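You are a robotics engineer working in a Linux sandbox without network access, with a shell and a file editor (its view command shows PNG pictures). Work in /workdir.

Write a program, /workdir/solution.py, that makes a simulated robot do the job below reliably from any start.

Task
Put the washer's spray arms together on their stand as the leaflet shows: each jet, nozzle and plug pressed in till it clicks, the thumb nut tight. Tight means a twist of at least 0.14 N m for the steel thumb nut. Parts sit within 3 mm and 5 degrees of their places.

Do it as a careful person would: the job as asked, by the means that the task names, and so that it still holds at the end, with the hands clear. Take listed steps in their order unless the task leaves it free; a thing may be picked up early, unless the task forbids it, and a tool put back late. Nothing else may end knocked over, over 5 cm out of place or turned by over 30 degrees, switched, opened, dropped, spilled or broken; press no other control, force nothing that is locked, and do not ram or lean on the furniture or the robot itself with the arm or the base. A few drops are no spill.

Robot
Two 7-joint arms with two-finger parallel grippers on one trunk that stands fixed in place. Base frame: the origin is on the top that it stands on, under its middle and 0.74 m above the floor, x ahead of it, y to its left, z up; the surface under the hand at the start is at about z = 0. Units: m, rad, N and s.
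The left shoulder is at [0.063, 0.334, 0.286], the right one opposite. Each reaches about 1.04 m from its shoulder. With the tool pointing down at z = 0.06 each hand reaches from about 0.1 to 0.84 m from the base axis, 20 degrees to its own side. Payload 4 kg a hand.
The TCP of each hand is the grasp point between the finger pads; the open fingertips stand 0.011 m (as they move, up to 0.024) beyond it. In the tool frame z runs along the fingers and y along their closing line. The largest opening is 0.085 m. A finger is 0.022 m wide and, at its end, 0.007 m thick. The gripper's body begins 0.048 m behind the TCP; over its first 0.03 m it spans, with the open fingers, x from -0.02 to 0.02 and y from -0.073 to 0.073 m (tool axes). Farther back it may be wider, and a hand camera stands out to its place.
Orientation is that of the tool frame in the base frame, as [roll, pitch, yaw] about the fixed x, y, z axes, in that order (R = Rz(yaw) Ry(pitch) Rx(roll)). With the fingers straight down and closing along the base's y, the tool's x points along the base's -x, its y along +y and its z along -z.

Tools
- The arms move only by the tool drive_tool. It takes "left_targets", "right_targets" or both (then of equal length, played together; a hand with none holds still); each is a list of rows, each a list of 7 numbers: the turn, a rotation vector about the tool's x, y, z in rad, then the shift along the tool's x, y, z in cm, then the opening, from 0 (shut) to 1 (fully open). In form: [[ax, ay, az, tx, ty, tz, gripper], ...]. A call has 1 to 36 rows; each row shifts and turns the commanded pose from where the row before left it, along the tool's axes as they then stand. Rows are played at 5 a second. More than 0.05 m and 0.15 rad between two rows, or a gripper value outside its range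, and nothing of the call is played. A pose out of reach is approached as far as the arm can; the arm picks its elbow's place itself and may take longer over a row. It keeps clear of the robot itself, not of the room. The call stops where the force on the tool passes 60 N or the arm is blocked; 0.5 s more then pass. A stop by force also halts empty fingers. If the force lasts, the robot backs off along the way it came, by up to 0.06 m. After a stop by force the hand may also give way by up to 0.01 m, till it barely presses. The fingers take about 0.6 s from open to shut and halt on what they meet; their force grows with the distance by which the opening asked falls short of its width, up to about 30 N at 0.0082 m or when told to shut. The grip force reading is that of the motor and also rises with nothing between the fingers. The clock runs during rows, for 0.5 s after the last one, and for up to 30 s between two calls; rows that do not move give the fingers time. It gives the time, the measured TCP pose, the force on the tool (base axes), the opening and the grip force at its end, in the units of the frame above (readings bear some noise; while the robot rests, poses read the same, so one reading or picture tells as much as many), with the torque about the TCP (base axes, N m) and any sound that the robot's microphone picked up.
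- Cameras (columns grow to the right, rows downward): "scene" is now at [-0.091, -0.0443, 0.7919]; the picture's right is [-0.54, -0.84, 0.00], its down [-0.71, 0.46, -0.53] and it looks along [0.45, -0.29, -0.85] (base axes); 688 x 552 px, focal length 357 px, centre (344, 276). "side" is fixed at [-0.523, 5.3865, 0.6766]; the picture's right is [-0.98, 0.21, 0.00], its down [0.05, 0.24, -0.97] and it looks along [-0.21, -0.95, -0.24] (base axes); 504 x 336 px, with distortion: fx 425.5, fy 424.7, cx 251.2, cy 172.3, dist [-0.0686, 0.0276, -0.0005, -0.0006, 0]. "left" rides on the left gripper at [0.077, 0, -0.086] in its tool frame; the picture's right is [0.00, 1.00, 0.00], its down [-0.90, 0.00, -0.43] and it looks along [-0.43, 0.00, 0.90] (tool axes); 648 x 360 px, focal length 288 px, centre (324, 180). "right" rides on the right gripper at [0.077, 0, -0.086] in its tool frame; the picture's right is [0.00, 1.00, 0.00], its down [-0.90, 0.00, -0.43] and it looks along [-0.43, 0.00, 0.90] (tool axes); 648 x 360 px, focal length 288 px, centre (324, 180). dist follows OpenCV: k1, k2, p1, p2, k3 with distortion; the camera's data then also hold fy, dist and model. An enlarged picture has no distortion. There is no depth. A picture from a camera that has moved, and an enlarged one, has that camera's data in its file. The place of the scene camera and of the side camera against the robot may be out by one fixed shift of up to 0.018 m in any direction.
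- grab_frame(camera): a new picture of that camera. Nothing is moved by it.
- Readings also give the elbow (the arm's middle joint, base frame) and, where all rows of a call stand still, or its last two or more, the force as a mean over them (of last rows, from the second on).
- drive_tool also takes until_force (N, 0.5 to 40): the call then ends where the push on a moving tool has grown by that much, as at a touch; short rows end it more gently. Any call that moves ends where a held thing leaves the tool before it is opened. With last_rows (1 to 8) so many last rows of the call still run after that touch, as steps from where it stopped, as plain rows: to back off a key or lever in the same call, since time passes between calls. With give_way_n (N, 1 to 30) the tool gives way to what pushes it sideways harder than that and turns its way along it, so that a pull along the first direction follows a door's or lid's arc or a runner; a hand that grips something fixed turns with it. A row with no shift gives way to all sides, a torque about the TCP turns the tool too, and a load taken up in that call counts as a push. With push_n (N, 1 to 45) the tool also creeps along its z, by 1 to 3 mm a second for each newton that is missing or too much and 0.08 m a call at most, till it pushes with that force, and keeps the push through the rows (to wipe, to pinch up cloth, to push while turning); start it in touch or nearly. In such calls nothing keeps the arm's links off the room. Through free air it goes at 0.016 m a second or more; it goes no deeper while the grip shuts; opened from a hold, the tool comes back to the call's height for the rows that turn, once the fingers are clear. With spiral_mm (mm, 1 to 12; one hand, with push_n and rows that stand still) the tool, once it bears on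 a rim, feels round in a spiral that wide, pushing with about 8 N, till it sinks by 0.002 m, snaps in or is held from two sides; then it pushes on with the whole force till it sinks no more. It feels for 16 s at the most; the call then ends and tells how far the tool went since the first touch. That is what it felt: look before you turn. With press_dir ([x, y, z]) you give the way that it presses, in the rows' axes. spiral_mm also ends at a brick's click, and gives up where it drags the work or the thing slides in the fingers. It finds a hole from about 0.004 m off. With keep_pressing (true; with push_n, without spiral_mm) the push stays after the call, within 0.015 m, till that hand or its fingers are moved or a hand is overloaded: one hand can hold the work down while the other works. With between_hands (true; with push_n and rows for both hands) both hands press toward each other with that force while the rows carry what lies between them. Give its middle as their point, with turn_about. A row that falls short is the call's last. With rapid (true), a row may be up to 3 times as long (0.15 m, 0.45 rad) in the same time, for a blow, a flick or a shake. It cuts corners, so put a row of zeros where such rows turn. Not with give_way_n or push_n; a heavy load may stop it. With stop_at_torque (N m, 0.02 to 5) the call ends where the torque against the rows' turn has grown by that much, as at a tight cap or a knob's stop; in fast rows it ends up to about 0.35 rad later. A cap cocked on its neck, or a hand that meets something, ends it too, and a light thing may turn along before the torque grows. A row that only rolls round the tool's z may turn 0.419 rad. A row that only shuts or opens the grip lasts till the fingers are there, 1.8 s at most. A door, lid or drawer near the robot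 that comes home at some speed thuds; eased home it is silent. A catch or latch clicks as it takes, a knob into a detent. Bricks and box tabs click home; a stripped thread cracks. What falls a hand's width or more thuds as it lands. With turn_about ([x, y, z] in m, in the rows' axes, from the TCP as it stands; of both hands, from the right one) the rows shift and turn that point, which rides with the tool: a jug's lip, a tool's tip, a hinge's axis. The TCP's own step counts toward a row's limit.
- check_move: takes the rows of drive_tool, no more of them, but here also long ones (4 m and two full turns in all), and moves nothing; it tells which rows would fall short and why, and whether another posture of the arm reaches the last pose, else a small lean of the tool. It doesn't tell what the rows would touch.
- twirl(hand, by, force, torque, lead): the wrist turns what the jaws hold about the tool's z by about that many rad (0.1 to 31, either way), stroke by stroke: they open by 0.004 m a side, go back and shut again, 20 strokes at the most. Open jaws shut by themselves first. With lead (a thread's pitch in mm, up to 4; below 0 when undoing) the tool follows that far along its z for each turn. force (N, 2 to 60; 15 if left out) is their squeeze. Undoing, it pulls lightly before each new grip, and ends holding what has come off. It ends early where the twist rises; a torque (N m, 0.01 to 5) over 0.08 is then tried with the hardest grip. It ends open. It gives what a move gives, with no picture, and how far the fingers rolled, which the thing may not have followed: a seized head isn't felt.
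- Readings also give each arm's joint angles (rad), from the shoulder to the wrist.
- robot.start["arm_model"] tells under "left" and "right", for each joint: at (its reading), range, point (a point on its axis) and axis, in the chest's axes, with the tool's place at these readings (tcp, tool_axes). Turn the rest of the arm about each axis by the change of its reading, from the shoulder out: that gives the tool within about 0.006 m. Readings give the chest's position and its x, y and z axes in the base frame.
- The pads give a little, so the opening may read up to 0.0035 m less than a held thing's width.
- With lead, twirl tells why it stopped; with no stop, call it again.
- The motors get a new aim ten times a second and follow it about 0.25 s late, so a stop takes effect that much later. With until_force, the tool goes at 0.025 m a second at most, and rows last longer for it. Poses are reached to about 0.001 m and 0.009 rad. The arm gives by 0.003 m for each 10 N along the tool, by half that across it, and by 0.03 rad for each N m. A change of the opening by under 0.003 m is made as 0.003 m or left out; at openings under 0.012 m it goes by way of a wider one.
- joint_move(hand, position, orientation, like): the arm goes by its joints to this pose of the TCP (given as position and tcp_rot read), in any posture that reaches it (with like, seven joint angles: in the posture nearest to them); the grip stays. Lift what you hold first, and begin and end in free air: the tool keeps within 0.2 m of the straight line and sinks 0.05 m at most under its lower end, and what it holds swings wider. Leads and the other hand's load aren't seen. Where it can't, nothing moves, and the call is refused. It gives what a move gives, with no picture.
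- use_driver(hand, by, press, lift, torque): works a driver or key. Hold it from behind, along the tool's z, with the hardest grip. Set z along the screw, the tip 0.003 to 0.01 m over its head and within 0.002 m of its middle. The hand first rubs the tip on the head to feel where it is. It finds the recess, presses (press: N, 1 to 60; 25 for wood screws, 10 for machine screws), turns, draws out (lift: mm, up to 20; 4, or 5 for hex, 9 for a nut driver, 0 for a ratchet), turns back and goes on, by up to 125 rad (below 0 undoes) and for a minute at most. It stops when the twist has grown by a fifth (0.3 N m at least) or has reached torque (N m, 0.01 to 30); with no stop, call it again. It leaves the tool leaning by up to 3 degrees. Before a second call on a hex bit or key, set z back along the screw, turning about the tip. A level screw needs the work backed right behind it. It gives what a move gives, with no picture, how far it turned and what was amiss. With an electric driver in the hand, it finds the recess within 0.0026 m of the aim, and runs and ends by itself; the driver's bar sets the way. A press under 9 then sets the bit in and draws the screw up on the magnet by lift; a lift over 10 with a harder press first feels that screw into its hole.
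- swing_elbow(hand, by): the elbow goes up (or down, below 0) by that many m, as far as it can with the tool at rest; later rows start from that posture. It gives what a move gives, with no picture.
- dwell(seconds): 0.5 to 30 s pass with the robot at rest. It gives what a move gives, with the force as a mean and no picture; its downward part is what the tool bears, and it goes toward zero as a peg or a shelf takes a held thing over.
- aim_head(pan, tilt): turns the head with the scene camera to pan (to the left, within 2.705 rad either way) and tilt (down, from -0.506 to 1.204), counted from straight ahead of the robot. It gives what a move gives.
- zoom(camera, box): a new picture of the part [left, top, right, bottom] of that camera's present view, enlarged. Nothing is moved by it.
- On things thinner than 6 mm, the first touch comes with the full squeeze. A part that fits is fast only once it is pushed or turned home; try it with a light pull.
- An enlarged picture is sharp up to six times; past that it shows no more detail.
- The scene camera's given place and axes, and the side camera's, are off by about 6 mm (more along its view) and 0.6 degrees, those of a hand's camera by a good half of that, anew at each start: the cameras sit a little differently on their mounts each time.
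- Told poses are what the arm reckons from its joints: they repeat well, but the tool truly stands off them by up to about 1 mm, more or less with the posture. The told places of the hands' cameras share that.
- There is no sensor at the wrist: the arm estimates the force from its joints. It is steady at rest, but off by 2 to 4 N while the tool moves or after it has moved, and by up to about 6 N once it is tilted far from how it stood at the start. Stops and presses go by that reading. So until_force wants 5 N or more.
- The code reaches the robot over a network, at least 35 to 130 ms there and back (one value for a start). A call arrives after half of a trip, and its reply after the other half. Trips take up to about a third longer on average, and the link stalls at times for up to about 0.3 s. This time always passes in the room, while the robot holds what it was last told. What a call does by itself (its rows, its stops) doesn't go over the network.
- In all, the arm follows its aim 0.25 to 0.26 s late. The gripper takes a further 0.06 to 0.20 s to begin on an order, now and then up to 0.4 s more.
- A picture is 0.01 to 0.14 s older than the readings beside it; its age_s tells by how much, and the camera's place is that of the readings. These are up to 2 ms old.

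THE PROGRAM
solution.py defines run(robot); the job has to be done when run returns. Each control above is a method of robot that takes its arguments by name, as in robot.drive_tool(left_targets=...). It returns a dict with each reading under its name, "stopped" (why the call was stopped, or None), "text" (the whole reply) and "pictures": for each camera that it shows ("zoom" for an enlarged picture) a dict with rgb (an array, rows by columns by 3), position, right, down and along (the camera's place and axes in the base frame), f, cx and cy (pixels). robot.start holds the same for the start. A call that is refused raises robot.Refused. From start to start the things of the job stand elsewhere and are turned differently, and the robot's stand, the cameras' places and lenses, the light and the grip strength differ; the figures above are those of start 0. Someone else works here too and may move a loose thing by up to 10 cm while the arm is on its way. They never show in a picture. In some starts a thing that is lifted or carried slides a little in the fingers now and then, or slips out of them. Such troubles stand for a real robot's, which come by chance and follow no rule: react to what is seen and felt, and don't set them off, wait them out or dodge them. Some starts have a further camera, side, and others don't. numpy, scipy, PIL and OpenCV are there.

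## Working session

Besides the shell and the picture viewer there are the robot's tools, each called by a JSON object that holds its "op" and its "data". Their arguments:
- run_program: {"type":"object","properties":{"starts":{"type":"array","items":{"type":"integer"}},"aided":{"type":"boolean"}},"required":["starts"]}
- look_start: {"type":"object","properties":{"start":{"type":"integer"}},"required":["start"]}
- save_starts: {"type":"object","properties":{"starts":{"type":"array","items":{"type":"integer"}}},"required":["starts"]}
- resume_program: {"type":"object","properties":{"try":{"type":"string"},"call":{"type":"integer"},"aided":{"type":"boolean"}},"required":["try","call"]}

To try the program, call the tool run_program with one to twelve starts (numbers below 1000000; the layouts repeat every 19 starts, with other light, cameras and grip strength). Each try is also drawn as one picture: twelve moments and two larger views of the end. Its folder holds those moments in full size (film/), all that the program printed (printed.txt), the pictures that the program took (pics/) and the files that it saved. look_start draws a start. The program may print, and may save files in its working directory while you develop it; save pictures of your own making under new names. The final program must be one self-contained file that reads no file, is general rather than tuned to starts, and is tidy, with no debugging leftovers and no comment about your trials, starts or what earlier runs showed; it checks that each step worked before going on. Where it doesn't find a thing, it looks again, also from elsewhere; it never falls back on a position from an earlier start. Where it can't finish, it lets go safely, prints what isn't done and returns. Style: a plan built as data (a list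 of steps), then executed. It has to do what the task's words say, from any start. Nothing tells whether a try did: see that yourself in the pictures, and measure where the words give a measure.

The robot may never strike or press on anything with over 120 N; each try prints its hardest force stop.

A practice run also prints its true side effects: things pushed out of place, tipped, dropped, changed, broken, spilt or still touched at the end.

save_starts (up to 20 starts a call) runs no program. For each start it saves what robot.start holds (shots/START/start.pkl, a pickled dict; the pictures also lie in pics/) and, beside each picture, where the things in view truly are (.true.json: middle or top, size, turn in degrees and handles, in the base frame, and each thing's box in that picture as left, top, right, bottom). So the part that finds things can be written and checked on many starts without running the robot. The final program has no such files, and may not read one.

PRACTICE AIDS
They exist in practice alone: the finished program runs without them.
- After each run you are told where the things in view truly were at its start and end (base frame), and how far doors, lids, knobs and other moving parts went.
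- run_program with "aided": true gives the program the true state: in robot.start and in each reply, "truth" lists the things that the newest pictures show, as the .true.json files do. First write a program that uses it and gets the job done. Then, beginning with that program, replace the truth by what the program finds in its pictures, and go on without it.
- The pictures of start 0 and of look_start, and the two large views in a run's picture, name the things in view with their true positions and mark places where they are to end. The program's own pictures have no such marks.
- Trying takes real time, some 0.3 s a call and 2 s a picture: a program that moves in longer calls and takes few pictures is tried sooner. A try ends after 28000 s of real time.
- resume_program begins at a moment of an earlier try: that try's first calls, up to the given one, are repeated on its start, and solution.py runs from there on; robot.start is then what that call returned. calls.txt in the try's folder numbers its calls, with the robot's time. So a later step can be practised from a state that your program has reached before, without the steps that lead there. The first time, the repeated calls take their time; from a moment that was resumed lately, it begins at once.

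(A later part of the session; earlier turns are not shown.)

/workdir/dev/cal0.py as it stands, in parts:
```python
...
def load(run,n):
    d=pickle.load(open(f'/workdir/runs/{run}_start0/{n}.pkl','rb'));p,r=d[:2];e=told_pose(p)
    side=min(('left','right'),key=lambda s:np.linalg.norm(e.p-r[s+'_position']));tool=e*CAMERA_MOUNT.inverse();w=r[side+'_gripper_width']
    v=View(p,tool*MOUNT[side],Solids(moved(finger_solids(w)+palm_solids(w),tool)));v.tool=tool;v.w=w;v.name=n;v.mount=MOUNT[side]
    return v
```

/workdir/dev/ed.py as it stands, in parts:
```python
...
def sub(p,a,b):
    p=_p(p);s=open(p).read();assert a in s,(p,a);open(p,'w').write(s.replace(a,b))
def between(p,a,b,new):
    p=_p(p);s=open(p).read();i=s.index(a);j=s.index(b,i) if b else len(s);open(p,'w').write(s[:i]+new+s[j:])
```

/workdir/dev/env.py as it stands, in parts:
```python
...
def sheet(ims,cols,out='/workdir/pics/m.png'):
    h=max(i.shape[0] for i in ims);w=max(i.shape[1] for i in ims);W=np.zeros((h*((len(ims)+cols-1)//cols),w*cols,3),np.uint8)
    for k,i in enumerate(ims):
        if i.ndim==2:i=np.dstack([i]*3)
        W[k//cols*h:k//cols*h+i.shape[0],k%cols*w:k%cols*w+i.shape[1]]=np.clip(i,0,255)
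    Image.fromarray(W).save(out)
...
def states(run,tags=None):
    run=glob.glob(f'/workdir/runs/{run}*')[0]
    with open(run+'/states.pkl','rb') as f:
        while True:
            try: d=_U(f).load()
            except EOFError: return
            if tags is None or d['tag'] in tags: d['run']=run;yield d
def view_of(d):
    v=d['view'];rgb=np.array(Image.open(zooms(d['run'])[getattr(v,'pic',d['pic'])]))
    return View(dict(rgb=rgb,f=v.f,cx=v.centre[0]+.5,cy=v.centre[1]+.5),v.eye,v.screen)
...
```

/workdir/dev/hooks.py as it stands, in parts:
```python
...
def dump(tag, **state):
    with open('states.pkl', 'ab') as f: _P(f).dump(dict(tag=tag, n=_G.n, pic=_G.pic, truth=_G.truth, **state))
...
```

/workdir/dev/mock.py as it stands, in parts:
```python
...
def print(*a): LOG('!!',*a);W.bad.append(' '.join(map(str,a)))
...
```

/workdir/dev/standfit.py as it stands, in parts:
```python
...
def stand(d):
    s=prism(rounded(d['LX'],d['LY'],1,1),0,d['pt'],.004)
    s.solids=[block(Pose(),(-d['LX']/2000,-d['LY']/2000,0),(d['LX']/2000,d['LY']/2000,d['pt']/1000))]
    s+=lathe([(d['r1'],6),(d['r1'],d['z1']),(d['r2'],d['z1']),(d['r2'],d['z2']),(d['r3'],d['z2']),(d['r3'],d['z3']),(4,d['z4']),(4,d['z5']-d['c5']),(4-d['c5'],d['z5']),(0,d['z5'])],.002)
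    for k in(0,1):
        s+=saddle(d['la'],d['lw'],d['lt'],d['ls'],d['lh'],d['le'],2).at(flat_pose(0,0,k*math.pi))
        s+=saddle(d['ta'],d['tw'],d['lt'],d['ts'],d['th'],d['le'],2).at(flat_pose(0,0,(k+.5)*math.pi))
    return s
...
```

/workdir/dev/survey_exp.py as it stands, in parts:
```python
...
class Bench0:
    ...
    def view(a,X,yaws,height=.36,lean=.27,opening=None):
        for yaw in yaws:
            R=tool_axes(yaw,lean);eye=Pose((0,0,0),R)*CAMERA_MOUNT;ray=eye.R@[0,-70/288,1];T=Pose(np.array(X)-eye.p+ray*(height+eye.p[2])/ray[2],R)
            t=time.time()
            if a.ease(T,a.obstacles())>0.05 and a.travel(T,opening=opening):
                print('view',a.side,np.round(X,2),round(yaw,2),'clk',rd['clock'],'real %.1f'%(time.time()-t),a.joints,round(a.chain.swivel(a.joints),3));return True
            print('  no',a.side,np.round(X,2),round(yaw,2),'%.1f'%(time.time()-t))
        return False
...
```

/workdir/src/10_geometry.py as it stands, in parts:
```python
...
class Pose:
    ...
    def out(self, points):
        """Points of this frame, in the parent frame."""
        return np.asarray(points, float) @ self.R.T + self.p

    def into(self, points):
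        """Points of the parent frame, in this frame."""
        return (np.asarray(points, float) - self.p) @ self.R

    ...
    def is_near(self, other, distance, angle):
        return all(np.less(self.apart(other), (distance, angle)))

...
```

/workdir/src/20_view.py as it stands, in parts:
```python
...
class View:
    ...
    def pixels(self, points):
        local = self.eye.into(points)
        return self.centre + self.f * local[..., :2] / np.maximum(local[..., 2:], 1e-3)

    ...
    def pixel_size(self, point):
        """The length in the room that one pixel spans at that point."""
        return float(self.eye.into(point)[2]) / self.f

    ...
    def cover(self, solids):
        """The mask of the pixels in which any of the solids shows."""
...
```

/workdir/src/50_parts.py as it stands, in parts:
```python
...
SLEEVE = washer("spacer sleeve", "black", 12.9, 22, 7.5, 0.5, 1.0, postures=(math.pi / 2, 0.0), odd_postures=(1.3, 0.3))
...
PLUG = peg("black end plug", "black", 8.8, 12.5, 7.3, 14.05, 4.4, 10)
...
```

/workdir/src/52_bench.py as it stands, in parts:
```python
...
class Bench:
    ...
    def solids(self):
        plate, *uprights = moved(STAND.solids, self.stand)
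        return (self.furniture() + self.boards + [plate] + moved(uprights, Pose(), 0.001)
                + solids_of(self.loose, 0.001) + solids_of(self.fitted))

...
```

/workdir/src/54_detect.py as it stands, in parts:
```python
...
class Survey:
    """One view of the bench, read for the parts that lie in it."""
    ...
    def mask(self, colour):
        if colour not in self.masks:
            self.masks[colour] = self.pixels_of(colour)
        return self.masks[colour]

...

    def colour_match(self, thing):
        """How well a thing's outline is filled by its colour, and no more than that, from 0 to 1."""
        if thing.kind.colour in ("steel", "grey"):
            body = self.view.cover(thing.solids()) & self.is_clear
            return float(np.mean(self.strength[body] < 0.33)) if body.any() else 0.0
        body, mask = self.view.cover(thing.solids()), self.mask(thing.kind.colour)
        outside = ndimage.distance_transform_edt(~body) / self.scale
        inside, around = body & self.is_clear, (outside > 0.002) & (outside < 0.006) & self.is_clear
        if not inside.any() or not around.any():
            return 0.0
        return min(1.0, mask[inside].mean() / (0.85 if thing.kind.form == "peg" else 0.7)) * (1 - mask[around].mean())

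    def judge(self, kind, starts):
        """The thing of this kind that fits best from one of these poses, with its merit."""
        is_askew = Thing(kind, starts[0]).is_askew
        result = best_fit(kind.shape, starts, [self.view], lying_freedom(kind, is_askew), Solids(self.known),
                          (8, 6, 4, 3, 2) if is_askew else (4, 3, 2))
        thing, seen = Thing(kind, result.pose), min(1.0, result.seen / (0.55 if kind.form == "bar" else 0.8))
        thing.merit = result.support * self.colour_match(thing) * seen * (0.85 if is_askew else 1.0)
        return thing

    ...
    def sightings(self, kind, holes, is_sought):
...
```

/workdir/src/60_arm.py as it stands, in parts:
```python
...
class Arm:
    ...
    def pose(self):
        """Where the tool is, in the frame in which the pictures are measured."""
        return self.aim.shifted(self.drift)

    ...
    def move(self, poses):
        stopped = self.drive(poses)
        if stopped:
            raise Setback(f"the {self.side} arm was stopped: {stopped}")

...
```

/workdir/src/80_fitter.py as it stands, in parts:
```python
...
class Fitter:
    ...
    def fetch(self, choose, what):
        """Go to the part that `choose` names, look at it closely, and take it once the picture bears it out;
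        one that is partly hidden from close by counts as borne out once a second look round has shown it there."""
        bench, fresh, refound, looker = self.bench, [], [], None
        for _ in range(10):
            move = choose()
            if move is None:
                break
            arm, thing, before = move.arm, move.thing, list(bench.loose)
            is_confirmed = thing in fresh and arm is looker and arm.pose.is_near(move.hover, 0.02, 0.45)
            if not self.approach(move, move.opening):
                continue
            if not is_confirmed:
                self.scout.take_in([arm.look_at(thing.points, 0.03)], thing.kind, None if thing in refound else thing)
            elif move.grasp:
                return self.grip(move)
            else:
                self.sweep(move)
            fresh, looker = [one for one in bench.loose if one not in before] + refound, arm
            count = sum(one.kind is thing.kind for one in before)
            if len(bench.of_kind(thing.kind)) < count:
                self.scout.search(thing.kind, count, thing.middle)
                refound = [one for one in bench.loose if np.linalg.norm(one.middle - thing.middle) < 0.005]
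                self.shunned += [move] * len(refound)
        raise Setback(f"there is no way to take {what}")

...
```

```bash
cd /workdir; awk -F'[# ]' '$2>770' runs/049_start1025/log.txt | grep -v 'survey pic.*boards 2 $' | cut -c1-190 | head -60
```

```text
#771 1346s  travel right True [ 262.1 -537.8  390. ] yaw -46 lean 0 0.1s
#772 1350s  travel left True [321.2 395.8 316.6] yaw 68 lean 15 0.1s
#775 1363s  travel left True [512.4 262.1 316.6] yaw -22 lean 15 0.1s
#778 1374s  travel left True [137.3 609.7 390. ] yaw 74 lean 0 0.1s
#779 1379s  travel right True [ 262.1 -512.4  316.6] yaw -112 lean 15 0.1s
#782 1401s  travel right True [187.1  29.8 316.6] yaw -157 lean 15 0.2s
#785 1416s  travel right True [ 512.9 -379.8  316.6] yaw 23 lean 15 0.1s
#788 1435s  travel right True [203.5 -46.2 316.6] yaw -67 lean 15 0.2s
#791 1454s  travel right True [ 262.1 -537.8  390. ] yaw -46 lean 0 0.1s
#792 1461s  travel left True [263.1 396.2 316.6] yaw 113 lean 15 0.1s
#795 1474s  travel left True [553.5 303.8 316.6] yaw -67 lean 15 0.1s
#798 1495s  travel left True [ 70.5 496.5 316.6] yaw -157 lean 15 0.1s
#801 1505s  travel left True [137.3 609.7 390. ] yaw 74 lean 0 0.1s
#802 1513s  travel right True [  70.9 -495.4  316.6] yaw 158 lean 15 0.2s
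#804 1513s  searched MISSED []
#804 1513s !! fit the black end plug: no black end plug is to be seen
#804 1513s  search black end plug 1 None
#806 1527s  travel right True [ 416.7 -191.1  139.1] yaw -90 lean 58 0.1s
#811 1550s  travel right True [437.3  48.9 139.1] yaw 135 lean 58 0.2s
#814 1562s  travel right True [ 437.3 -228.9  139.1] yaw 135 lean 58 0.1s
#817 1585s  travel right True [416.7 191.1 139.1] yaw 90 lean 58 0.2s
#823 1611s  travel right True [399.5 208.3 139.1] yaw -0 lean 58 0.3s
#826 1617s  travel right True [326.6  20.6 139.1] yaw -45 lean 58 0.1s
#830 1628s  travel right True [ 416.7 -260.6  139.1] yaw -90 lean 58 0.1s
#833 1635s  travel right True [ 437.3 -465.5  139.1] yaw -135 lean 58 0.1s
#839 1654s  travel right True [298.4 396.1 139.1] yaw 135 lean 58 0.6s
#842 1658s  travel right True [225.5  69.4 139.1] yaw 180 lean 58 0.2s
#846 1666s  travel right True [ 367.8 -159.5  139.1] yaw 135 lean 58 0.2s
#849 1685s  travel right True [ 262.1 -537.8  390. ] yaw -46 lean 0 0.1s
#853 1695s  travel left True [ 468.9 -277.8  139.1] yaw -0 lean 58 0.4s
#858 1712s  travel left True [ 228.9 -465.5  139.1] yaw -135 lean 58 0.3s
#860 1712s  searched MISSED []
#860 1712s !! fit the black end plug: no black end plug is to be seen
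#860 1712s  search black end plug 1 None
#861 1719s  travel left True [ 281.5 -263.   176.6] yaw -135 lean 15 0.2s
#864 1732s  travel left True [281.5 125.9 176.6] yaw -135 lean 15 0.1s
#867 1743s  travel left True [233.3 534.8 176.6] yaw -90 lean 15 0.1s
#870 1750s  travel left True [496.3 281.5 176.6] yaw -45 lean 15 0.1s
#873 1758s  travel left True [418.5 437.  176.6] yaw -45 lean 15 0.1s
#875 1758s  searched FOUND ['m0.53 [-120.3  313.1    8.5] el0']
#875 1758s  berths 300 7.1s
#876 1778s  travel left True [137.3 609.7 390. ] yaw 74 lean 0 0.1s
#879 1788s  travel right True [256.7 251.4  60.2] yaw -72 lean 0 0.3s
#881 1788s   survey pic 174 3.3s loose 8 boards 2 []
#881 1788s  search black end plug 1 [0.3 0.3 0. ]
#882 1798s  travel right True [248.5 148.5 256.6] yaw 45 lean 15 0.1s
#885 1818s  travel right True [251.5 148.5 256.6] yaw 135 lean 15 0.1s
#887 1818s  searched MISSED []
#887 1818s !! fit the black end plug: there is no way to take the black end plug
#887 1818s  search black end plug 1 None
#888 1829s  travel right True [334.7 133.7 215.4] yaw 113 lean 35 0.1s
#891 1838s  travel right True [ 334.7 -232.9  215.4] yaw 113 lean 35 0.1s
#894 1865s  travel right True [ 516.  -316.2  215.4] yaw -112 lean 35 0.1s
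#897 1873s  travel right True [ 332.7 -407.9  215.4] yaw -112 lean 35 0.1s
#901 1893s  travel right True [ 492.3 -417.1  215.4] yaw 68 lean 35 0.1s
#906 1910s  travel right True [492.3 316.2 215.4] yaw 68 lean 35 0.3s
#909 1916s  travel right True [426.4 -49.6 215.4] yaw 113 lean 35 0.2s
#912 1932s  travel right True [243.1 408.7 215.4] yaw 113 lean 35 0.1s
#915 1937s  travel right True [233.8 217.3 215.4] yaw 158 lean 35 0.2s
#919 1953s  travel right True [ 141.3 -581.9  215.4] yaw -157 lean 35 0.2s
```

```bash
cd /workdir; cat > /tmp/a.py <<'E'
exec(open('dev/env.py').read())
ims=[]
for d in states('049_start1025',('survey',)):
    v=d['view']
    if v.pic in (174,231,232,233,173,172,94,93):
        vv=view_of(d);b=d['bench']
        p=b.stand.out((-0.120,0.313,0.0085))
        u,w=vv.pixels(p)
        if not (0<u<vv.width and 0<w<vv.height): print(v.pic,'out');continue
        S=Survey(vv,b)
        r=int(max(0.035*1/vv.pixel_size(p),30))
        x0,y0=int(max(u-r,0)),int(max(w-r,0))
        c=lambda im: cv2.resize(im[y0:y0+2*r,x0:x0+2*r],(240,240),interpolation=cv2.INTER_NEAREST)
        ims+= [c(np.clip(vv.rgb*1.4,0,255).astype(np.uint8)),c(S.mask('black').astype(np.uint8)*255),c(S.is_clear.astype(np.uint8)*255)]
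        F=S.sightings(PLUG,[],True)
        print(v.pic,[(round(t.merit,2),np.round(b.stand.into(t.middle)*1000),round(S.colour_match(t),2)) for t in F if np.linalg.norm(t.middle-p)<0.04], [ (np.round(b.stand.into(x.pose.p)*1000),np.round(x.half*1000)) for x in b.boards])
sheet(ims,6)
E
python3 /tmp/a.py
```

```text
93 out
94 [(np.float64(0.59), array([-120.,  313.,    9.]), np.float64(0.83))] [(array([-45., 370.,   7.]), array([50., 99.,  7.])), (array([ -85., -356.,    7.]), array([48., 50.,  7.]))]
172 out
173 [(np.float64(0.53), array([-120.,  313.,    8.]), np.float64(0.85))] [(array([-44., 370.,   7.]), array([ 50., 101.,   7.])), (array([ -85., -354.,    7.]), array([48., 48.,  7.]))]
174 [(np.float64(0.32), array([-118.,  312.,    9.]), np.float64(0.4)), (np.float64(0.19), array([-82., 315.,  11.]), np.float64(0.62))] [(array([-47., 372.,   7.]), array([100.,  48.,   7.])), (array([ -85., -354.,    7.]), array([48., 48.,  7.]))]
231 [(np.float64(0.51), array([-118.,  312.,    9.]), np.float64(0.78))] [(array([-45., 370.,   7.]), array([102.,  50.,   7.])), (array([ -85., -354.,    7.]), array([48., 48.,  7.]))]
232 [(np.float64(0.51), array([-118.,  311.,    9.]), np.float64(0.73))] [(array([-45., 370.,   7.]), array([102.,  50.,   7.])), (array([ -85., -354.,    7.]), array([48., 48.,  7.]))]
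233 [(np.float64(0.52), array([-117.,  311.,    9.]), np.float64(0.76))] [(array([-45., 370.,   7.]), array([102.,  50.,   7.])), (array([ -85., -354.,    7.]), array([48., 48.,  7.]))]
```

View /workdir/pics/m.png

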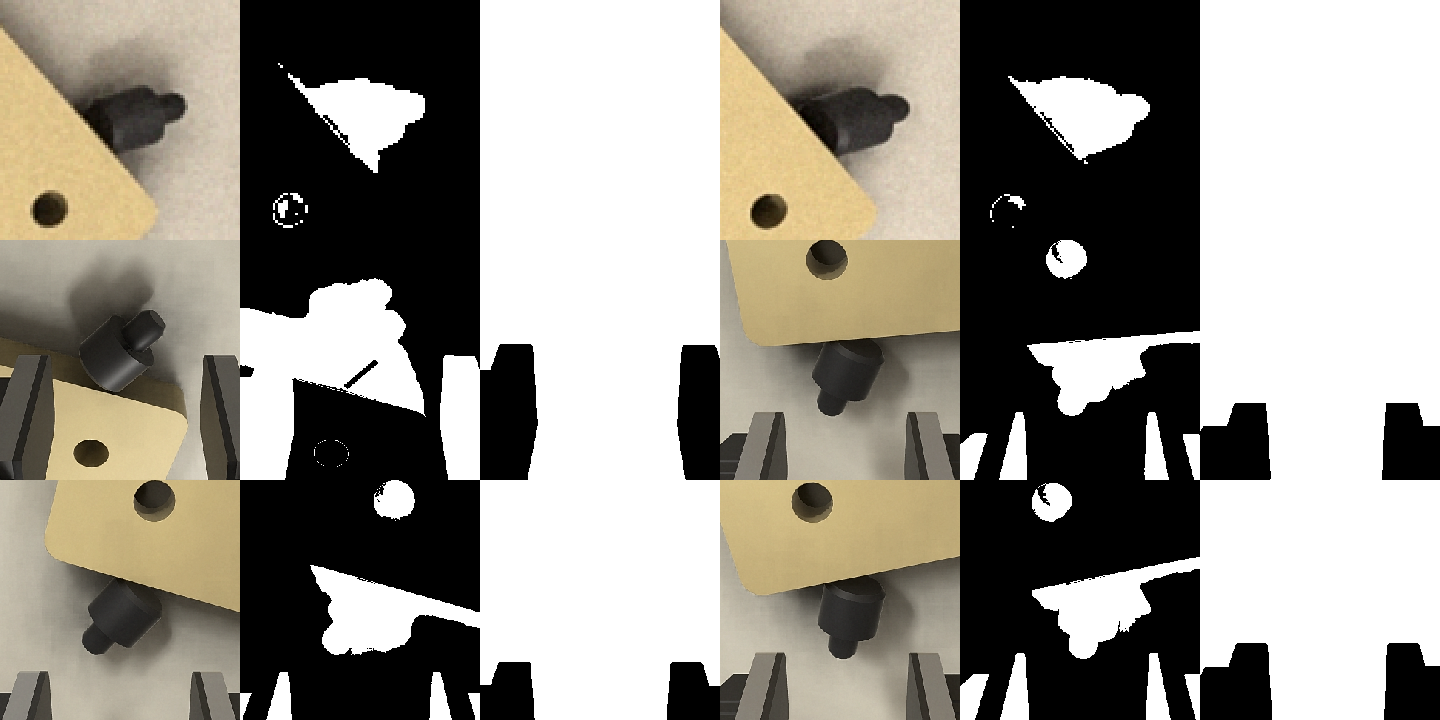

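```bash
cd /workdir; cat dev/hooks.py | head -80; cat dev/ed.py
```

```text
# development hooks: log and state dumps
import pickle, time, io, builtins, traceback, os
np.set_printoptions(precision=1, suppress=True, linewidth=200)
STOP_AT = RESUME = ONLY = None
class _G: n = 0; log = None; robot = None; arms = []; truth = None; fitter = None; clock = 0; t0 = 0; cpu = 0; pic = -1
def LOG(*a):
    builtins.print('#%d %.0fs' % (_G.n, _G.clock), *a, file=_G.log); _G.log.flush()
def print(*a):
    builtins.print('#%d' % _G.n, *a); LOG('!!', *a)
class _Proxy:
    def __init__(s, r): s.r = r; s.start = r.start; s.Refused = r.Refused
    def __getattr__(s, name):
        def f(**k):
            try: r = getattr(s.r, name)(**k)
            except s.Refused as e: LOG('REFUSED', name, e); raise
            _G.n += 1; _G.clock = r.get('clock', _G.clock)
            if r.get('truth') is not None and r.get('pictures'): _G.truth = r['truth']
            if name == 'zoom': _G.pic += 1
            ex = [l for l in r['text'].split('\n') if not any(l.startswith(p) for p in ('clock', 'left_', 'right_', 'chest', 'head', 'right joints', 'left joints'))]
            if name == 'check_move':
                if 'fall short' in r['text']: LOG('check', r['text'][:200])
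            elif name != 'zoom' and (ex or name not in ('drive_tool', 'joint_move')): LOG('>>', name, {a: b for a, b in k.items() if 'targets' not in a}, ex)
            return r
        return f
class _P(pickle.Pickler):
    def persistent_id(s, o):
        if isinstance(o, Kind): return ('kind', o.name)
        if isinstance(o, type) and globals().get(o.__name__) is o and o.__name__ != 'Rotation': return ('cls', o.__name__)
        if isinstance(o, _Proxy) or isinstance(o, np.ndarray) and o.ndim == 3 and o.size > 100000: return ('none', 0)
def dump(tag, **state):
    with open('states.pkl', 'ab') as f: _P(f).dump(dict(tag=tag, n=_G.n, pic=_G.pic, truth=_G.truth, **state))
def bare(view):
    v = copy.copy(view); v.fields = {}; v.rgb = v.smooth = v.log = None; return v
def true_of(kind, p):
    T = [t for t in _G.truth or [] if t['name'].split()[-1] == kind.name.split()[-1] and (kind.form != 'bar' or kind.name in t['name'])]
    if not T: return ''
    t = min(T, key=lambda t: np.linalg.norm(t['centre'] - p)); return 'true %s tilt %s yaw %s' % ((np.array(t['centre']) - p) * 1000, t['tilt'], t['yaw'])
def centre(kind, pose): return pose.out((0, 0, (kind.height + .006 * (kind is WASH_ARM) - kind.stem) / 2))
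def wrap_(owner, name, after=None, before=None):
    old = owner[name] if isinstance(owner, dict) else getattr(owner, name)
    def new(*a, **k):
        if before: before(*a, **k)
        t = time.process_time(); r = old(*a, **k)
        if after: after(r, time.process_time() - t, *a, **k)
        return r
    if isinstance(owner, dict): owner[name] = new
    else: setattr(owner, name, new)
def pose_txt(p): y, l = yaw_and_lean(p); return '%s yaw %.0f lean %.0f' % (p.p * 1000, math.degrees(y), math.degrees(l))
def fit_txt(r): return 'sup %.2f seen %.2f size %.1f' % (r.support, r.seen, r.state[-1] * .7)
def _hold(r, t, arm, view, *x):
    d = arm.held.pose.inverse() * r.pose; k = arm.held.kind
    LOG('  hold pic', _G.pic, fit_txt(r), 'moved', (r.pose.p - arm.held.pose.p) * 1000, np.degrees(turn_of(r.pose.R @ arm.held.pose.R.T)), true_of(k, centre(k, arm.pose * r.pose)))
    dump('hold', view=bare(view), arm=arm, result=r)
def _seat(r, t, bench, view, seat):
    LOG('  seat pic', _G.pic, fit_txt(r), 'shift', (r.pose.p - seat.pose.p) * 1000, 'yaw %.2f' % math.degrees(wrap(r.pose.yaw - seat.pose.yaw)))
    dump('seat', view=bare(view), bench=bench, seat=seat, result=r)
def _seated(r, t, bench, view, seat, most):
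    LOG('  seated pic', _G.pic, fit_txt(r[0]), 'height %.1f' % (1000 * r[2]), 'tilt %.1f' % math.degrees(math.acos(min(1, r[0].pose.R[2, 2]))), true_of(seat.kind, centre(seat.kind, seat.pose)))
    dump('seated', view=bare(view), bench=bench, seat=seat, most=most, result=r)
wrap_(globals(), 'measure_hold', _hold); wrap_(globals(), 'measure_seat', _seat); wrap_(globals(), 'measure_seated', _seated)
wrap_(globals(), 'camera_mount', lambda r, t, p: LOG('mount', (r[0].p - CAMERA_MOUNT.p) * 1000, 'sup %.2f' % r[1]))
wrap_(Arm, 'look', lambda r, t, *a: setattr(r, 'pic', _G.pic))
def _take_in(s, sought=None, focus=None): dump("survey", view=bare(s.view), bench=s.bench, focus=focus, sought=sought)
def _took(r, t, s, sought=None, focus=None):
    extra = ''
    if focus:
        c = [x for x in s.bench.of_kind(focus.kind) if np.linalg.norm(x.middle - focus.middle) < .03]
        extra = ['m%.2f %s %s' % (x.merit, (x.middle - focus.middle) * 1000, true_of(x.kind, centre(x.kind, x.pose))) for x in c]
    LOG('  survey pic', _G.pic, '%.1fs' % t, 'loose', len(s.bench.loose), 'boards', len(s.bench.boards), extra)
wrap_(Survey, 'take_in', _took, _take_in)
wrap_(Arm, 'travel', lambda r, t, a, goal, *x, **k: (t > 1.5 or not r or _G.far) and LOG(' travel', a.side, r, pose_txt(goal), '%.1fs' % t), lambda a, goal, *x, **k: setattr(_G, 'far', not a.pose.is_near(goal, .02, .2)))
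wrap_(Arm, 'feel', lambda r, t, a, goal, *x: LOG(' feel short %.1f' % (1000 * r), 'F', a.force, 'w %.1f' % (1000 * a.width)))
_bd = Arm.bear_down
def _bear(a, point, course, steering):
    trace, p0 = [], a.measured().out(point)
    try:
        for sunk, load in _bd(a, point, course, steering):
            d = (a.measured().out(point) - p0) * 1000
            trace.append('%.1f:%.0f' % (1000 * sunk, load) + ('(%.1f,%.1f)' % tuple(d[:2]) if np.hypot(*d[:2]) > 1 else '')); yield sunk, load
    finally: LOG(' bear', a.side, ' '.join(trace[1:]))
import os
def _p(p): return p if os.path.exists(p) else '/workdir/src/%s.py'%p
def sub(p,a,b):
    p=_p(p);s=open(p).read();assert a in s,(p,a);open(p,'w').write(s.replace(a,b))
def between(p,a,b,new):
    p=_p(p);s=open(p).read();i=s.index(a);j=s.index(b,i) if b else len(s);open(p,'w').write(s[:i]+new+s[j:])
```

```bash
cd /workdir; cp -r src backup/src_049; cat > /tmp/b.py <<'E'
exec(open('dev/env.py').read())
# compare black merits: old vs relative, on far and near views
old=Survey.colour_match
def new(self,thing,step=0.3):
    body, mask = self.view.cover(thing.solids()), self.mask(thing.kind.colour)
    outside = ndimage.distance_transform_edt(~body) / self.scale
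    inside, around = body & self.is_clear, (outside > 0.002) & (outside < 0.006) & self.is_clear
    if not inside.any() or not around.any(): return 0.0
    alike = mask & (self.bright < np.median(self.bright[inside]) + step)
    return min(1.0, mask[inside].mean() / (0.85 if thing.kind.form == "peg" else 0.7)) * (1 - alike[around].mean())
rows=[]
for run in sys.argv[1:]:
  for k,d in enumerate(states(run,('survey',))):
    if d['truth'] is None: continue
    if k>14 and k%3 and not (d['sought'] in (PLUG,SLEEVE)): continue
    if k>170: break
    v=view_of(d);b=d['bench'];S=Survey(v,b)
    for kind in (PLUG,SLEEVE):
        for t in S.sightings(kind,[],False):
            o=old(S,t)
            if o<=0: continue
            T=[np.linalg.norm(np.array(x['centre'])-t.middle) for x in d['truth'] if kind.name.split()[-1] in x['name']]
            B=[np.linalg.norm(np.array(x['centre'])-t.middle) for x in d['truth'] if x['name'].split()[-1] in('plug','sleeve') or 'plug' in x['name']]
            cls='T' if T and min(T)<0.008 else 'X' if B and min(B)<0.02 else 'F'
            rows.append((run,v.pic if hasattr(v,'pic') else d['view'].pic,kind.name,cls,t.merit,t.merit/o*new(S,t,0.3),t.merit/o*new(S,t,0.45),np.round(b.stand.into(t.middle)*1000)))
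pickle.dump(rows,open('/tmp/rows_%s.pkl'%sys.argv[1],'wb'))
E
(timeout 500 python3 /tmp/b.py 049_start1025 & timeout 500 python3 /tmp/b.py 049_start20; wait)
python3 - <<'E'
import pickle,glob,numpy as np
R=[r for f in glob.glob('/tmp/rows_*.pkl') for r in pickle.load(open(f,'rb'))]
for c in 'TXF':
    a=np.array([r[4:7] for r in R if r[3]==c]);print(c,len(a));print(np.round(np.percentile(a,[0,5,10,25,50,75,90,95,100],axis=0).T,2))
for r in sorted([r for r in R if r[3]=='F'],key=lambda r:-r[5])[:14]: print(r[:4],np.round(r[4:7],2),r[7])
E
```

```text
T 106
[[0.11 0.15 0.26 0.33 0.62 0.82 0.86 0.87 0.91]
 [0.13 0.23 0.28 0.5  0.67 0.85 0.87 0.89 0.92]
 [0.13 0.21 0.28 0.45 0.65 0.83 0.87 0.88 0.92]]
X 112
[[0.05 0.12 0.14 0.18 0.25 0.32 0.37 0.41 0.48]
 [0.05 0.15 0.16 0.2  0.28 0.35 0.4  0.44 0.48]
 [0.05 0.14 0.16 0.19 0.27 0.34 0.39 0.43 0.48]]
F 1140
[[0.   0.03 0.04 0.07 0.11 0.16 0.21 0.26 0.86]
 [0.   0.03 0.04 0.07 0.11 0.16 0.22 0.27 0.87]
 [0.   0.03 0.04 0.07 0.11 0.16 0.21 0.26 0.87]]
('049_start1025', 112, 'spacer sleeve', 'F') [0.86 0.87 0.87] [-200. -250.   11.]
('049_start1025', 11, 'spacer sleeve', 'F') [0.74 0.86 0.82] [-201. -250.   11.]
('049_start1025', 142, 'spacer sleeve', 'F') [0.76 0.86 0.86] [-200. -250.   11.]
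('049_start1025', 124, 'spacer sleeve', 'F') [0.86 0.86 0.86] [-200. -249.   11.]
('049_start1025', 13, 'spacer sleeve', 'F') [0.74 0.86 0.82] [-201. -250.   11.]
('049_start1025', 199, 'spacer sleeve', 'F') [0.85 0.85 0.85] [-200. -249.   11.]
('049_start1025', 5, 'spacer sleeve', 'F') [0.79 0.84 0.84] [-201. -250.   11.]
('049_start1025', 7, 'spacer sleeve', 'F') [0.72 0.82 0.82] [-200. -250.   11.]
('049_start1025', 114, 'spacer sleeve', 'F') [0.43 0.55 0.55] [-200. -249.   11.]
('049_start1025', 57, 'spacer sleeve', 'F') [0.43 0.43 0.43] [97.  2. 19.]
('049_start1025', 28, 'black end plug', 'F') [0.42 0.42 0.42] [-148.  231.    7.]
('049_start1025', 11, 'black end plug', 'F') [0.29 0.4  0.35] [-209. -246.    9.]
('049_start1025', 88, 'spacer sleeve', 'F') [0.39 0.39 0.39] [-60.  12.  19.]
('049_start1025', 40, 'spacer sleeve', 'F') [0.39 0.39 0.39] [ 20. 126.  19.]
```

```bash
cd /workdir; python3 - <<'E'
exec(open('dev/ed.py').read())
between('54_detect','    def colour_match','    def judge','''    def colour_match(self, thing):
        """How well a thing's outline is filled by its colour, and no more than that, from 0 to 1.
        Shadows round a black thing do not count against it, as long as they are lighter."""
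        colour, body = thing.kind.colour, self.view.cover(thing.solids())
        inside = body & self.is_clear
        if colour in ("steel", "grey"):
            return float(np.mean(self.strength[inside] < 0.33)) if inside.any() else 0.0
        outside, mask = ndimage.distance_transform_edt(~body) / self.scale, self.mask(colour)
        around = (outside > 0.002) & (outside < 0.006) & self.is_clear
        if not inside.any() or not around.any():
            return 0.0
        alike = mask & (self.bright < np.median(self.bright[inside]) + 0.3) if colour == "black" else mask
        return min(1.0, mask[inside].mean() / (0.85 if thing.kind.form == "peg" else 0.7)) * (1 - alike[around].mean())

''')
sub('80_fitter','''        bench, fresh, refound, looker = self.bench, [], [], None
''','''        bench, fresh, refound, last = self.bench, [], [], None
''')
sub('80_fitter','''is_confirmed = thing in fresh and arm is looker and arm.pose.is_near(move.hover, 0.02, 0.45)''','''is_confirmed = thing in fresh and arm is last.arm and move.pose.is_near(last.pose, 0.02, 0.45)''')
sub('80_fitter','''            fresh, looker = [one for one in bench.loose if one not in before] + refound, arm''','''            fresh, last = [one for one in bench.loose if one not in before] + refound, move''')
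E
grep -n 'bush' runs/049_start1025/log.txt | cut -c1-170 | head -30
```

```text
23:#26 64s found [('arm', ['0.83']), ('arm', ['0.74']), ('ring', ['0.77']), ('sleeve', ['0.74']), ('bush', ['0.83']), ('nut', ['0.75']), ('plug', ['0.64', '0.75']), ('jet
31:#35 89s STEP keep the brass bush within reach  real 103 cpu 44
806:#1369 2759s STEP fit the brass bush (0, 0, 96) real 2863 cpu 851
811:#1382 2781s  gripped brass bush 0.00 cost 0.00 w 27.6
812:#1386 2787s DROP brass bush at [100.7   2.9 158.3]
813:#1386 2787s !! fit the brass bush: the right arm was stopped: the held thing left the tool
814:#1387 2787s !! the brass bush has slipped from the fingers
815:#1387 2787s  search brass bush 1 [ 0.5 -0.   0.2]
824:#1393 2802s  search brass bush 2 None
872:#1459 3039s !! fit the brass bush: there is no way to take the brass bush
874:#1459 3039s  search brass bush 2 None
905:#1490 3143s !! fit the brass bush: there is no way to take the brass bush
907:#1490 3143s  search brass bush 3 None
928:#1513 3251s  search brass bush 3 [0.4 0.  0. ]
936:#1519 3273s !! fit the brass bush: there is no way to take the brass bush
938:#1519 3273s  search brass bush 4 None
984:#1567 3455s !! fit the brass bush: there is no way to take the brass bush
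986:#1567 3455s  search brass bush 3 None
```

```bash
cd /workdir; sed -n 80,140p dev/hooks.py; cat dev/drop.py; cat src/60_arm.py
```

```text
    finally: LOG(' bear', a.side, ' '.join(trace[1:]))
Arm.bear_down = _bear
def _sl(a, goal, step=0):
    import sys
    f = sys._getframe(2)
    if f.f_code.co_name == 'press' and 'felt' in f.f_locals: LOG(' felt %.1f' % (1000 * f.f_locals['felt']))
wrap_(Arm, 'slide', None, _sl)
wrap_(Fitter, 'grip', lambda r, t, f, m: LOG(' gripped', m.thing.kind.name, "%.2f" % yaw_and_lean(m.pose)[1], 'cost %.2f' % m.cost, 'w %.1f' % (1000 * m.arm.width)))
wrap_(Fitter, 'lay_down', lambda r, t, f, a, b: LOG(' laid down', f.bench.stand.into(f.bench.loose[-1].middle) * 1000))
wrap_(Planner, 'berths', lambda r, t, *a: LOG(' berths', len(r), '%.1fs' % t))
for _n in ('insert', 'thread'): wrap_(Fitter, _n, lambda r, t, *a: LOG(' lowered height', r and round(1000 * r, 1)))
wrap_(Fitter, 'sound', lambda r, t, f, a, s: LOG(' sound', r and a.pose.R[:, 1] @ (r.p - a.pose.p) * 1000, r and (r.p - a.pose.p) * 1000))
wrap_(Fitter, 'depth_in_hole', lambda r, t, f, a, s: LOG(' depth %.1f of %.1f' % (1000 * r, 1000 * s)))
wrap_(Fitter, 'twirl', lambda r, t, f, a, *x: LOG(' twirl', a.measured().p * 1000, a.joints, a.reading('elbow'), r['stopped']))
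wrap_(Fitter, 'sweep', lambda r, t, f, m: LOG(' swept', m.thing.kind.name, m.way, pose_txt(m.pose)))
def _search(s, kind, count=1, near=None):
    LOG(' search', kind.name, count, near)
    if time.time() - _G.t0 > LIMIT: raise SystemExit
    if near is None:
        _G.full += 1
        if _G.full > FULL_SEARCHES: raise SystemExit
_G.full = 0; FULL_SEARCHES = 4
wrap_(Scout, 'search', None, _search)
def _step(job, step):
    f = _G.fitter = job.fitter; LOG('STEP', step.what, step.arguments[0][1:4] if step.action is Job.fit else '', 'real %.0f cpu %.0f' % (time.time() - _G.t0, time.process_time()))
    if STOP_AT == -1 and step.action is Job.make_room: dump('step', fitter=f, seat=None); raise SystemExit
    if step.action is Job.fit:
        dump('step', fitter=f, seat=job.seats[step.arguments[0]])
        if STOP_AT is not None and len(f.bench.fitted) >= STOP_AT: raise SystemExit
    if time.time() - _G.t0 > LIMIT: raise SystemExit
LIMIT = 12000
wrap_(globals(), 'carry_out', None, _step)
wrap_(globals(), 'find_bench', lambda r, t, v: LOG('bench', r and (r.stand.p * 1000, r.leaflet.p * 1000), v.eye.p * 1000))
def _surveyed(r, t, s, wanted):
    b = s.bench; LOG('stand', b.stand.p * 1000, 'yaw %.2f' % math.degrees(b.stand.yaw), 'leaflet', b.leaflet.p * 1000)
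    LOG('found', [(k.name.split()[-1], ['%.2f' % x.merit for x in b.of_kind(k)]) for k in KINDS]); dump('surveyed', scout=s)
    print('counts', [len(b.of_kind(k)) for k in KINDS], len(b.boards))
wrap_(Scout, 'survey', _surveyed)
class _U(pickle.Unpickler):
    def persistent_load(s, k): return None if k[0] == 'none' else globals()[k[1]] if k[0] == 'cls' else next(x for x in KINDS if x.name == k[1])
def _resume(robot):
    import glob
    with open(glob.glob('/workdir/runs/%s*' % RESUME[0])[0] + '/states.pkl', 'rb') as f:
        while True:
            d = _U(f).load()
            if d['tag'] in ('step', 'surveyed') and d['n'] == RESUME[1]: break
    _G.pic = len(robot.start['pictures']) - 1 if 'zoom' in robot.start['pictures'] else -1
    _G.n = d['n']; old = d.get('fitter'); scout = old.scout if old else d['scout']
    for a in scout.arms: a.robot = robot
    job = Job.__new__(Job); job.robot, job.arms = robot, scout.arms
    job.scout = Scout(scout.bench, scout.arms); f = job.fitter = Fitter(scout.bench, scout.arms, job.scout)
    job.seats = {p: Thing(p.kind, f.bench.stand * flat_pose(p.x / 1000, p.y / 1000, p.yaw, p.z / 1000)) for p in LEAFLET_ORDER}
    job.scout.calibrate()
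    for i, step in enumerate(s for s in PLAN if s.action is Job.fit):
        if (ONLY is None or i in ONLY) and not any(np.linalg.norm(job.seats[step.arguments[0]].pose.p - t.pose.p) < .001 for t in f.bench.fitted):
            if not carry_out(job, step): break
    carry_out(job, LAST_STEP)
_run = run
def run(robot):
    _G.log = open('log.txt', 'w'); _G.t0 = time.time()
    _G.robot = _Proxy(robot)
# development harness: lets parts fall on the way, to practise the recovery
import random, sys
class _D: doom = None; rng = random.Random(); drops = {}
DROP_P = {'peg': (0.5, 0.3, 0.1), 'washer': (0.9, 0.6, 0.2), 'bar': (0.9, 0.6, 0.2)}
def _doom(r, t, f, m):
    k = m.thing.kind; n = _D.drops.get((k.name, len(f.bench.fitted)), 0); _D.key = (k.name, len(f.bench.fitted))
    _D.doom = _D.rng.uniform(0.5, 11) if n < 3 and _D.rng.random() < DROP_P[k.form][n] else None
wrap_(Fitter, 'grip', _doom)
_call = Arm.call
def _let_fall(a):
    _D.doom = None; _D.drops[_D.key] = _D.drops.get(_D.key, 0) + 1
    w = min(1.0, (a.width + 0.009) / WIDEST)
    reply = _call(a, 'drive_tool', **{a.side + '_targets': [[0, 0, 0, 0, 0, 0, w]] * 3})
    reply = _call(a, 'drive_tool', **{a.side + '_targets': [[0, 0, 0, 0, 0, 0, 0]]})
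    LOG('DROP', a.held.kind.name, 'at', a.bench.stand.into((a.measured() * a.held.pose).p) * 1000)
    return dict(reply, stopped='the held thing left the tool')
def _drop_call(a, control, **k):
    if a.held and _D.doom is not None and control == 'joint_move':
        like = np.array(k['like']); T = np.abs(like - a.joints).max() / 0.4 + 0.7
        if _D.doom < T:
            q = a.joints + _D.doom / T * (like - a.joints); p = a.chain.forward(q)[0]
            try: _call(a, control, hand=a.side, position=p.p.tolist(), like=q.tolist(), orientation=Rotation.from_matrix(p.R).as_euler('xyz').tolist())
            except Refusal: pass
            return _let_fall(a)
        _D.doom -= T
    elif a.held and _D.doom is not None and control == 'check_move':
        if _D.doom < 2.5: _let_fall(a); a.resume(); raise Setback('the held thing left the tool')
        _D.doom = None
    return _call(a, control, **k)
Arm.call = _drop_call
def _after_search(r, t, s, kind, count=1, near=None):
    b = s.bench
    LOG(' searched', 'FOUND' if len(b.of_kind(kind)) >= count else 'MISSED', ['m%.2f %s el%.0f' % (x.merit, b.stand.into(x.middle) * 1000, math.degrees(math.asin(x.axis[2]))) for x in b.of_kind(kind)[-1:]])
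wrap_(Scout, 'search', _after_search)
PLAN[:] = [s._replace(attempts=7, is_needed=s.arguments[0].kind.form != 'peg') if s.action is Job.fit else s for s in PLAN]
FULL_SEARCHES = 9
_print = print
def print(*a):
    LOG('!!', *a)
    if not any(x in str(a[0]) for x in ('left the tool', 'has slipped')): builtins.print('#%d' % _G.n, *a)
LIMIT = 4500
# ---------------------------------------------------------------- one arm

FRAME = np.array([648.0, 360.0])
FOCAL_LENGTH = 288.0


class Setback(Exception):
    """A step did not work this time."""


class Refusal(Setback):
    """The robot did not take a call."""


class Arm:
    """One arm with its hand and camera: plans its ways, drives it and keeps its readings."""

    post = None  # the pose in which the arm holds the work down for the other one

    def __init__(self, robot, side, readings):
        self.robot, self.side, self.readings = robot, side, readings
        chest = Pose(readings["chest position"], np.transpose(readings["chest axes"]))
        self.chain = Chain(readings["arm_model"][side], chest)
        self.foot = drum(Pose((*self.chain.points[0][:2], 0.0)), 0.052, 0.0, self.chain.shoulder[2] + 0.06, 0.006)
        self.mount, self.is_calibrated = CAMERA_MOUNT, False
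        self.aim, self.drift = self.measured(), np.zeros(3)
        self.grip = self.opening = self.width
        self.held = None
        self.clicks = 0
        self.bench = self.other = self.home = None
        self.note_camera(readings["pictures"].get(side))

    # readings

    def reading(self, name):
        return self.readings[f"{self.side}_{name}"]

    def measured(self):
        return Pose(self.reading("position"), Rotation.from_euler("xyz", self.reading("tcp_rot")).as_matrix())

    @property
    def pose(self):
        """Where the tool is, in the frame in which the pictures are measured."""
        return self.aim.shifted(self.drift)

    @property
    def joints(self):
        return np.array(self.reading("joint angles"))

    @property
    def width(self):
        return self.reading("gripper_width")

    @property
    def force(self):
        return np.array(self.reading("force"))

    def call(self, control, **arguments):
        try:
            reply = getattr(self.robot, control)(**arguments)
        except self.robot.Refused as refusal:
            raise Refusal(f"{control} was refused: {refusal}") from refusal
        self.readings.update((key, value) for key, value in reply.items() if key != "pictures")
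        self.clicks += bool(re.search("heard:.*(snap|click)", reply["text"]))
        return reply

    # pictures

    def note_camera(self, picture):
        """The tool's pose as a picture's camera tells it, which is steadier than the tool's own reading."""
        if picture is None:
            return None
        tool = told_pose(picture) * CAMERA_MOUNT.inverse()
        if np.linalg.norm(tool.p - self.aim.p) < 0.005:
            self.drift = tool.p - self.aim.p
        return tool

    def picture(self, box):
        return self.call("zoom", camera=self.side, box=[float(edge) for edge in box])["pictures"]["zoom"]

    def calibrate(self):
        """Find the camera's true place on the hand from the finger pads, wide open and half open."""
        pictures = []
        for opening, box in ((WIDEST, (130, 190, 518, 360)), (0.04, (216, 185, 432, 305))):
            self.set_grip(opening)
            pictures.append((self.picture(box), self.width))
        mount, support = camera_mount(pictures)
        if support > 0.75:
            self.mount, self.is_calibrated = mount, True

    def screen(self):
        """What the robot and its load hide from this hand's camera."""
        hand = finger_solids(self.width) + palm_solids(self.width) + (self.held.solids() if self.held else [])
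        return Solids(moved(hand, self.pose) + self.link_solids() + [self.foot, self.other.foot] + self.other.body())

    def look(self, box):
        picture = self.picture(box)
        return View(picture, self.note_camera(picture) * self.mount, self.screen())

    def frame_pixels(self, pose, points):
        """Where points show in the camera's whole picture with the tool at a pose."""
        local = (pose * self.mount).into(points)
        return FRAME / 2 + FOCAL_LENGTH * local[:, :2] / np.maximum(local[:, 2:], 1e-3)

    def look_at(self, points, border):
        """An enlarged view of the points and of a border round them."""
        points = np.reshape(points, (-1, 3))
        around = (points[:, None] + border * np.vstack([self.pose.R.T, -self.pose.R.T])).reshape(-1, 3)
        pixels = np.clip(self.frame_pixels(self.pose, around), 0.0, FRAME)
        size = FRAME * np.clip((np.ptp(pixels, axis=0) / FRAME).max(), 1 / 6, 1.0)
        corner = np.clip((pixels.min(0) + pixels.max(0) - size) / 2, 0.0, FRAME - size)
        return self.look((*corner, *(corner + size)))

    # room

    def link_solids(self, pose=None):
        """The arm's links as they stand, or as they would with the tool at a pose."""
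        links = self.chain.links(self.joints if pose is None else self.chain.posture(pose))[1]
        return [rod(a - 0.03 * unit(b - a), b + 0.03 * unit(b - a), radius) for a, b, radius in links]

    def body(self, pose=None, opening=None):
        """The hand and the links as they stand, or as they would at a pose and an opening."""
        opening = self.width if opening is None else opening
        hand = finger_solids(opening) + palm_solids(opening) + wrist_solids()
        return moved(hand, pose or self.pose) + self.link_solids(pose)

    def resting_body(self):
        """The hand and the links as they stand while the other arm works."""
        return self.body(self.post or self.home)

    def obstacles(self, other_body, extra=()):
        """What the hand, and what the arm's links, have to keep off."""
        shared = self.bench.solids() + list(extra) + [self.other.foot] + moved(other_body, Pose(), 0.015)
        return Solids(shared + [self.foot]), Solids(shared)

    def router(self, extra=()):
        return Router(self.chain, self.opening, self.held, *self.obstacles(self.other.body(), extra))

    def ease(self, pose, solids):
        """How far the joints are from their ends at a pose, in rad; below zero where the arm cannot take it."""
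        joints = self.chain.posture(pose)
        slack = self.chain.slack(joints)
        if slack > 0 and solids.clearance(*link_balls(self.chain.links(joints)[1])) < 0.012:
            return -1.0
        return slack

    # motion

    def rows(self, poses):
        rows, last = [], self.pose
        for pose in poses:
            step = last.inverse() * pose
            rows.append([float(x) for x in (*turn_of(step.R), *(100 * step.p), min(1.0, self.grip / WIDEST))])
            last = pose
        return rows

    def drive(self, poses, **options):
        """Play poses as rows. Tells why the arm stopped short, or None."""
        for first in range(0, len(poses), 36):
            some = poses[first:first + 36]
            reply = self.call("drive_tool", **{f"{self.side}_targets": self.rows(some)}, **options)
            self.aim = some[-1].shifted(-self.drift)
            stopped = reply["stopped"] or ("out of reach" if "out of reach" in reply["text"] else None)
            if stopped:
                self.resume()
                return stopped
        return None

    def resume(self):
        """Take up the tool's pose after a call that ended somewhere else than its rows."""
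        measured = self.measured()
        self.aim = Pose(measured.p, measured.R if self.aim.apart(measured)[1] > 0.012 else self.aim.R)

    def move(self, poses):
        stopped = self.drive(poses)
        if stopped:
            raise Setback(f"the {self.side} arm was stopped: {stopped}")

    def slide(self, goal, step=0.045):
        self.move(straight(self.pose, goal, step))

    def feel(self, goal, force, step=0.004):
        """Go straight to a goal, or as far as to a touch. Tells how far short of the goal the tool is."""
        self.drive(straight(self.pose, goal, step), until_force=force)
        return float(np.linalg.norm(self.measured().p + self.drift - goal.p))

    def bear_down(self, point, course, steering):
        """Push a point of the tool down step by step, and yield how far it has sunk and the force that it meets.
        `course` tells from the way gone under load, and from the load, how far aside the point is to be; what the arm
        yields sideways is made up for, and `steering` is the share of a miss that each step corrects."""
        start, origin, rest = self.pose, self.measured().out(point), self.force[2]
        give, trim = self.chain.give(self.joints, point)[:, 2], np.zeros(3)
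        down = touch = 0.0
        while down < 0.06:
            gone, load = self.measured().out(point) - origin, max(self.force[2] - rest, 0.0)
            yield -gone[2], load
            touch = gone[2] if load < 2 else touch
            aside = course(touch - gone[2], load)
            trim = np.clip(trim + steering * (aside - gone) * (load > 2), -0.003, 0.003)
            down += 0.001 + 1.5 * give[2] * (load > 1.5)
            self.slide(start.shifted((aside + trim - give * load) * LEVEL - down * UP))

    @contextlib.contextmanager
    def under_load(self):
        """While the arm yields to a load, take the tool to be where it is measured, not where it is told to be."""
        aim, drift = self.aim, self.drift
        self.aim = Pose(self.measured().p, aim.R)
        try:
            yield
        finally:
            self.aim, self.drift = aim, drift

        self.grip = opening
        self.move([self.pose])
        self.opening = max(self.width, opening)

    def lift(self, way):
        """Lift a part that has just been taken; where something overhangs it, draw it out first."""
        router, start = self.router(), self.pose.raised(0.002)

        def gaps(pose):
            return router.for_hand.distances(pose.out(self.held.points)).min(0)

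        def is_free(out, margin):
            poses = straight(start, out, 0.006) + straight(out, out.shifted(2 * way), 0.006)
            least = np.minimum(gaps(start) - 0.001, margin)
            return (all(router.gap(pose) > -0.001 and np.all(gaps(pose) > least) for pose in poses)
                    and self.ease(out, router.for_links) > 0.03)

        outs = [start.shifted(length * heading(angle)) for length in (0.015, 0.03, 0.05) for angle in YAWS[::2]]
        out = next((out for margin in (0.004, -0.001) for out in [start] + outs if is_free(out, margin)), start)
        if out is not start:
            self.move([start] + straight(start, out, 0.008))
        self.slide(self.pose.shifted(way), 0.015)

    def swing(self, way):
        """Go by the joints from stop to stop, in shorter legs where one is refused. Tells whether the tool arrived."""
        stops = way[::-1]
        while stops:
            pose, joints = stops.pop()
            aim = pose.shifted(-self.drift)
            try:
                reply = self.call("joint_move", hand=self.side, position=aim.p.tolist(), like=joints.tolist(),
                                  orientation=Rotation.from_matrix(aim.R).as_euler("xyz").tolist())
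            except Refusal:
                if np.abs(joints - self.joints).max() < 0.6:
                    return False
                halfway = (joints + self.joints) / 2
                stops += [(pose, joints), (self.chain.forward(halfway)[0], halfway)]
                continue
            self.aim = aim
            if reply["stopped"]:
                self.resume()
                raise Setback(f"the {self.side} arm was stopped: {reply['stopped']}")
        return True

    def route(self, router, goal):
        """Go to a goal straight or by the joints. Tells whether there was a way."""
        if router.is_straight(self.joints, self.pose, goal):
            self.slide(goal)
            return True
        start, ways = self.aim, itertools.islice(router.ways(self.joints, self.pose, goal), 4)
        return any(self.aim is start and self.swing(way) for way in ways)

    def travel(self, goal, opening=None, extra=()):
        """Go to a goal by a safe way, with the fingers at `opening`. False if there is no such way."""
        if opening is not None and self.opening > opening:
            self.set_grip(opening)
        router, steps_left = self.router(extra), 4
        while not self.route(router, goal):
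            step = router.step_back(self.joints, self.pose) if steps_left else None
            if step is None:
                return False
            self.slide(step)
            steps_left -= 1
        if opening is not None and self.grip < opening:
            self.set_grip(opening)
        return True

    def can_slide(self, goal):
        reply = self.call("check_move", **{f"{self.side}_targets": self.rows(straight(self.pose, goal))})
        return "fall short" not in reply["text"]

    def take_bench(self, bench):
        """Note the bench, and choose a home: a high pose beside the work, as far out as the walls allow."""
        self.bench, shoulder, furniture = bench, self.chain.shoulder, Solids(bench.furniture())
        for bearing in math.copysign(1, shoulder[1]) * np.linspace(1.3, -0.2, 7):
            self.home = Pose(shoulder + 0.29 * heading(bearing), tool_axes(bearing)).at_height(0.39)
            if hand_gap(self.home, WIDEST, furniture) > 0.025:
                break

    @property
    def is_parked(self):
        return self.post is not None or self.pose.is_near(self.home, 0.02, 0.2)

    def park(self):
        return self.is_parked or self.travel(self.home)

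    def take_turn(self):
        """Have the other arm make room."""
        if not (self.other.park() or (self.park() and self.other.park())):
            raise Setback(f"the {self.other.side} arm finds no way out of the work")
```

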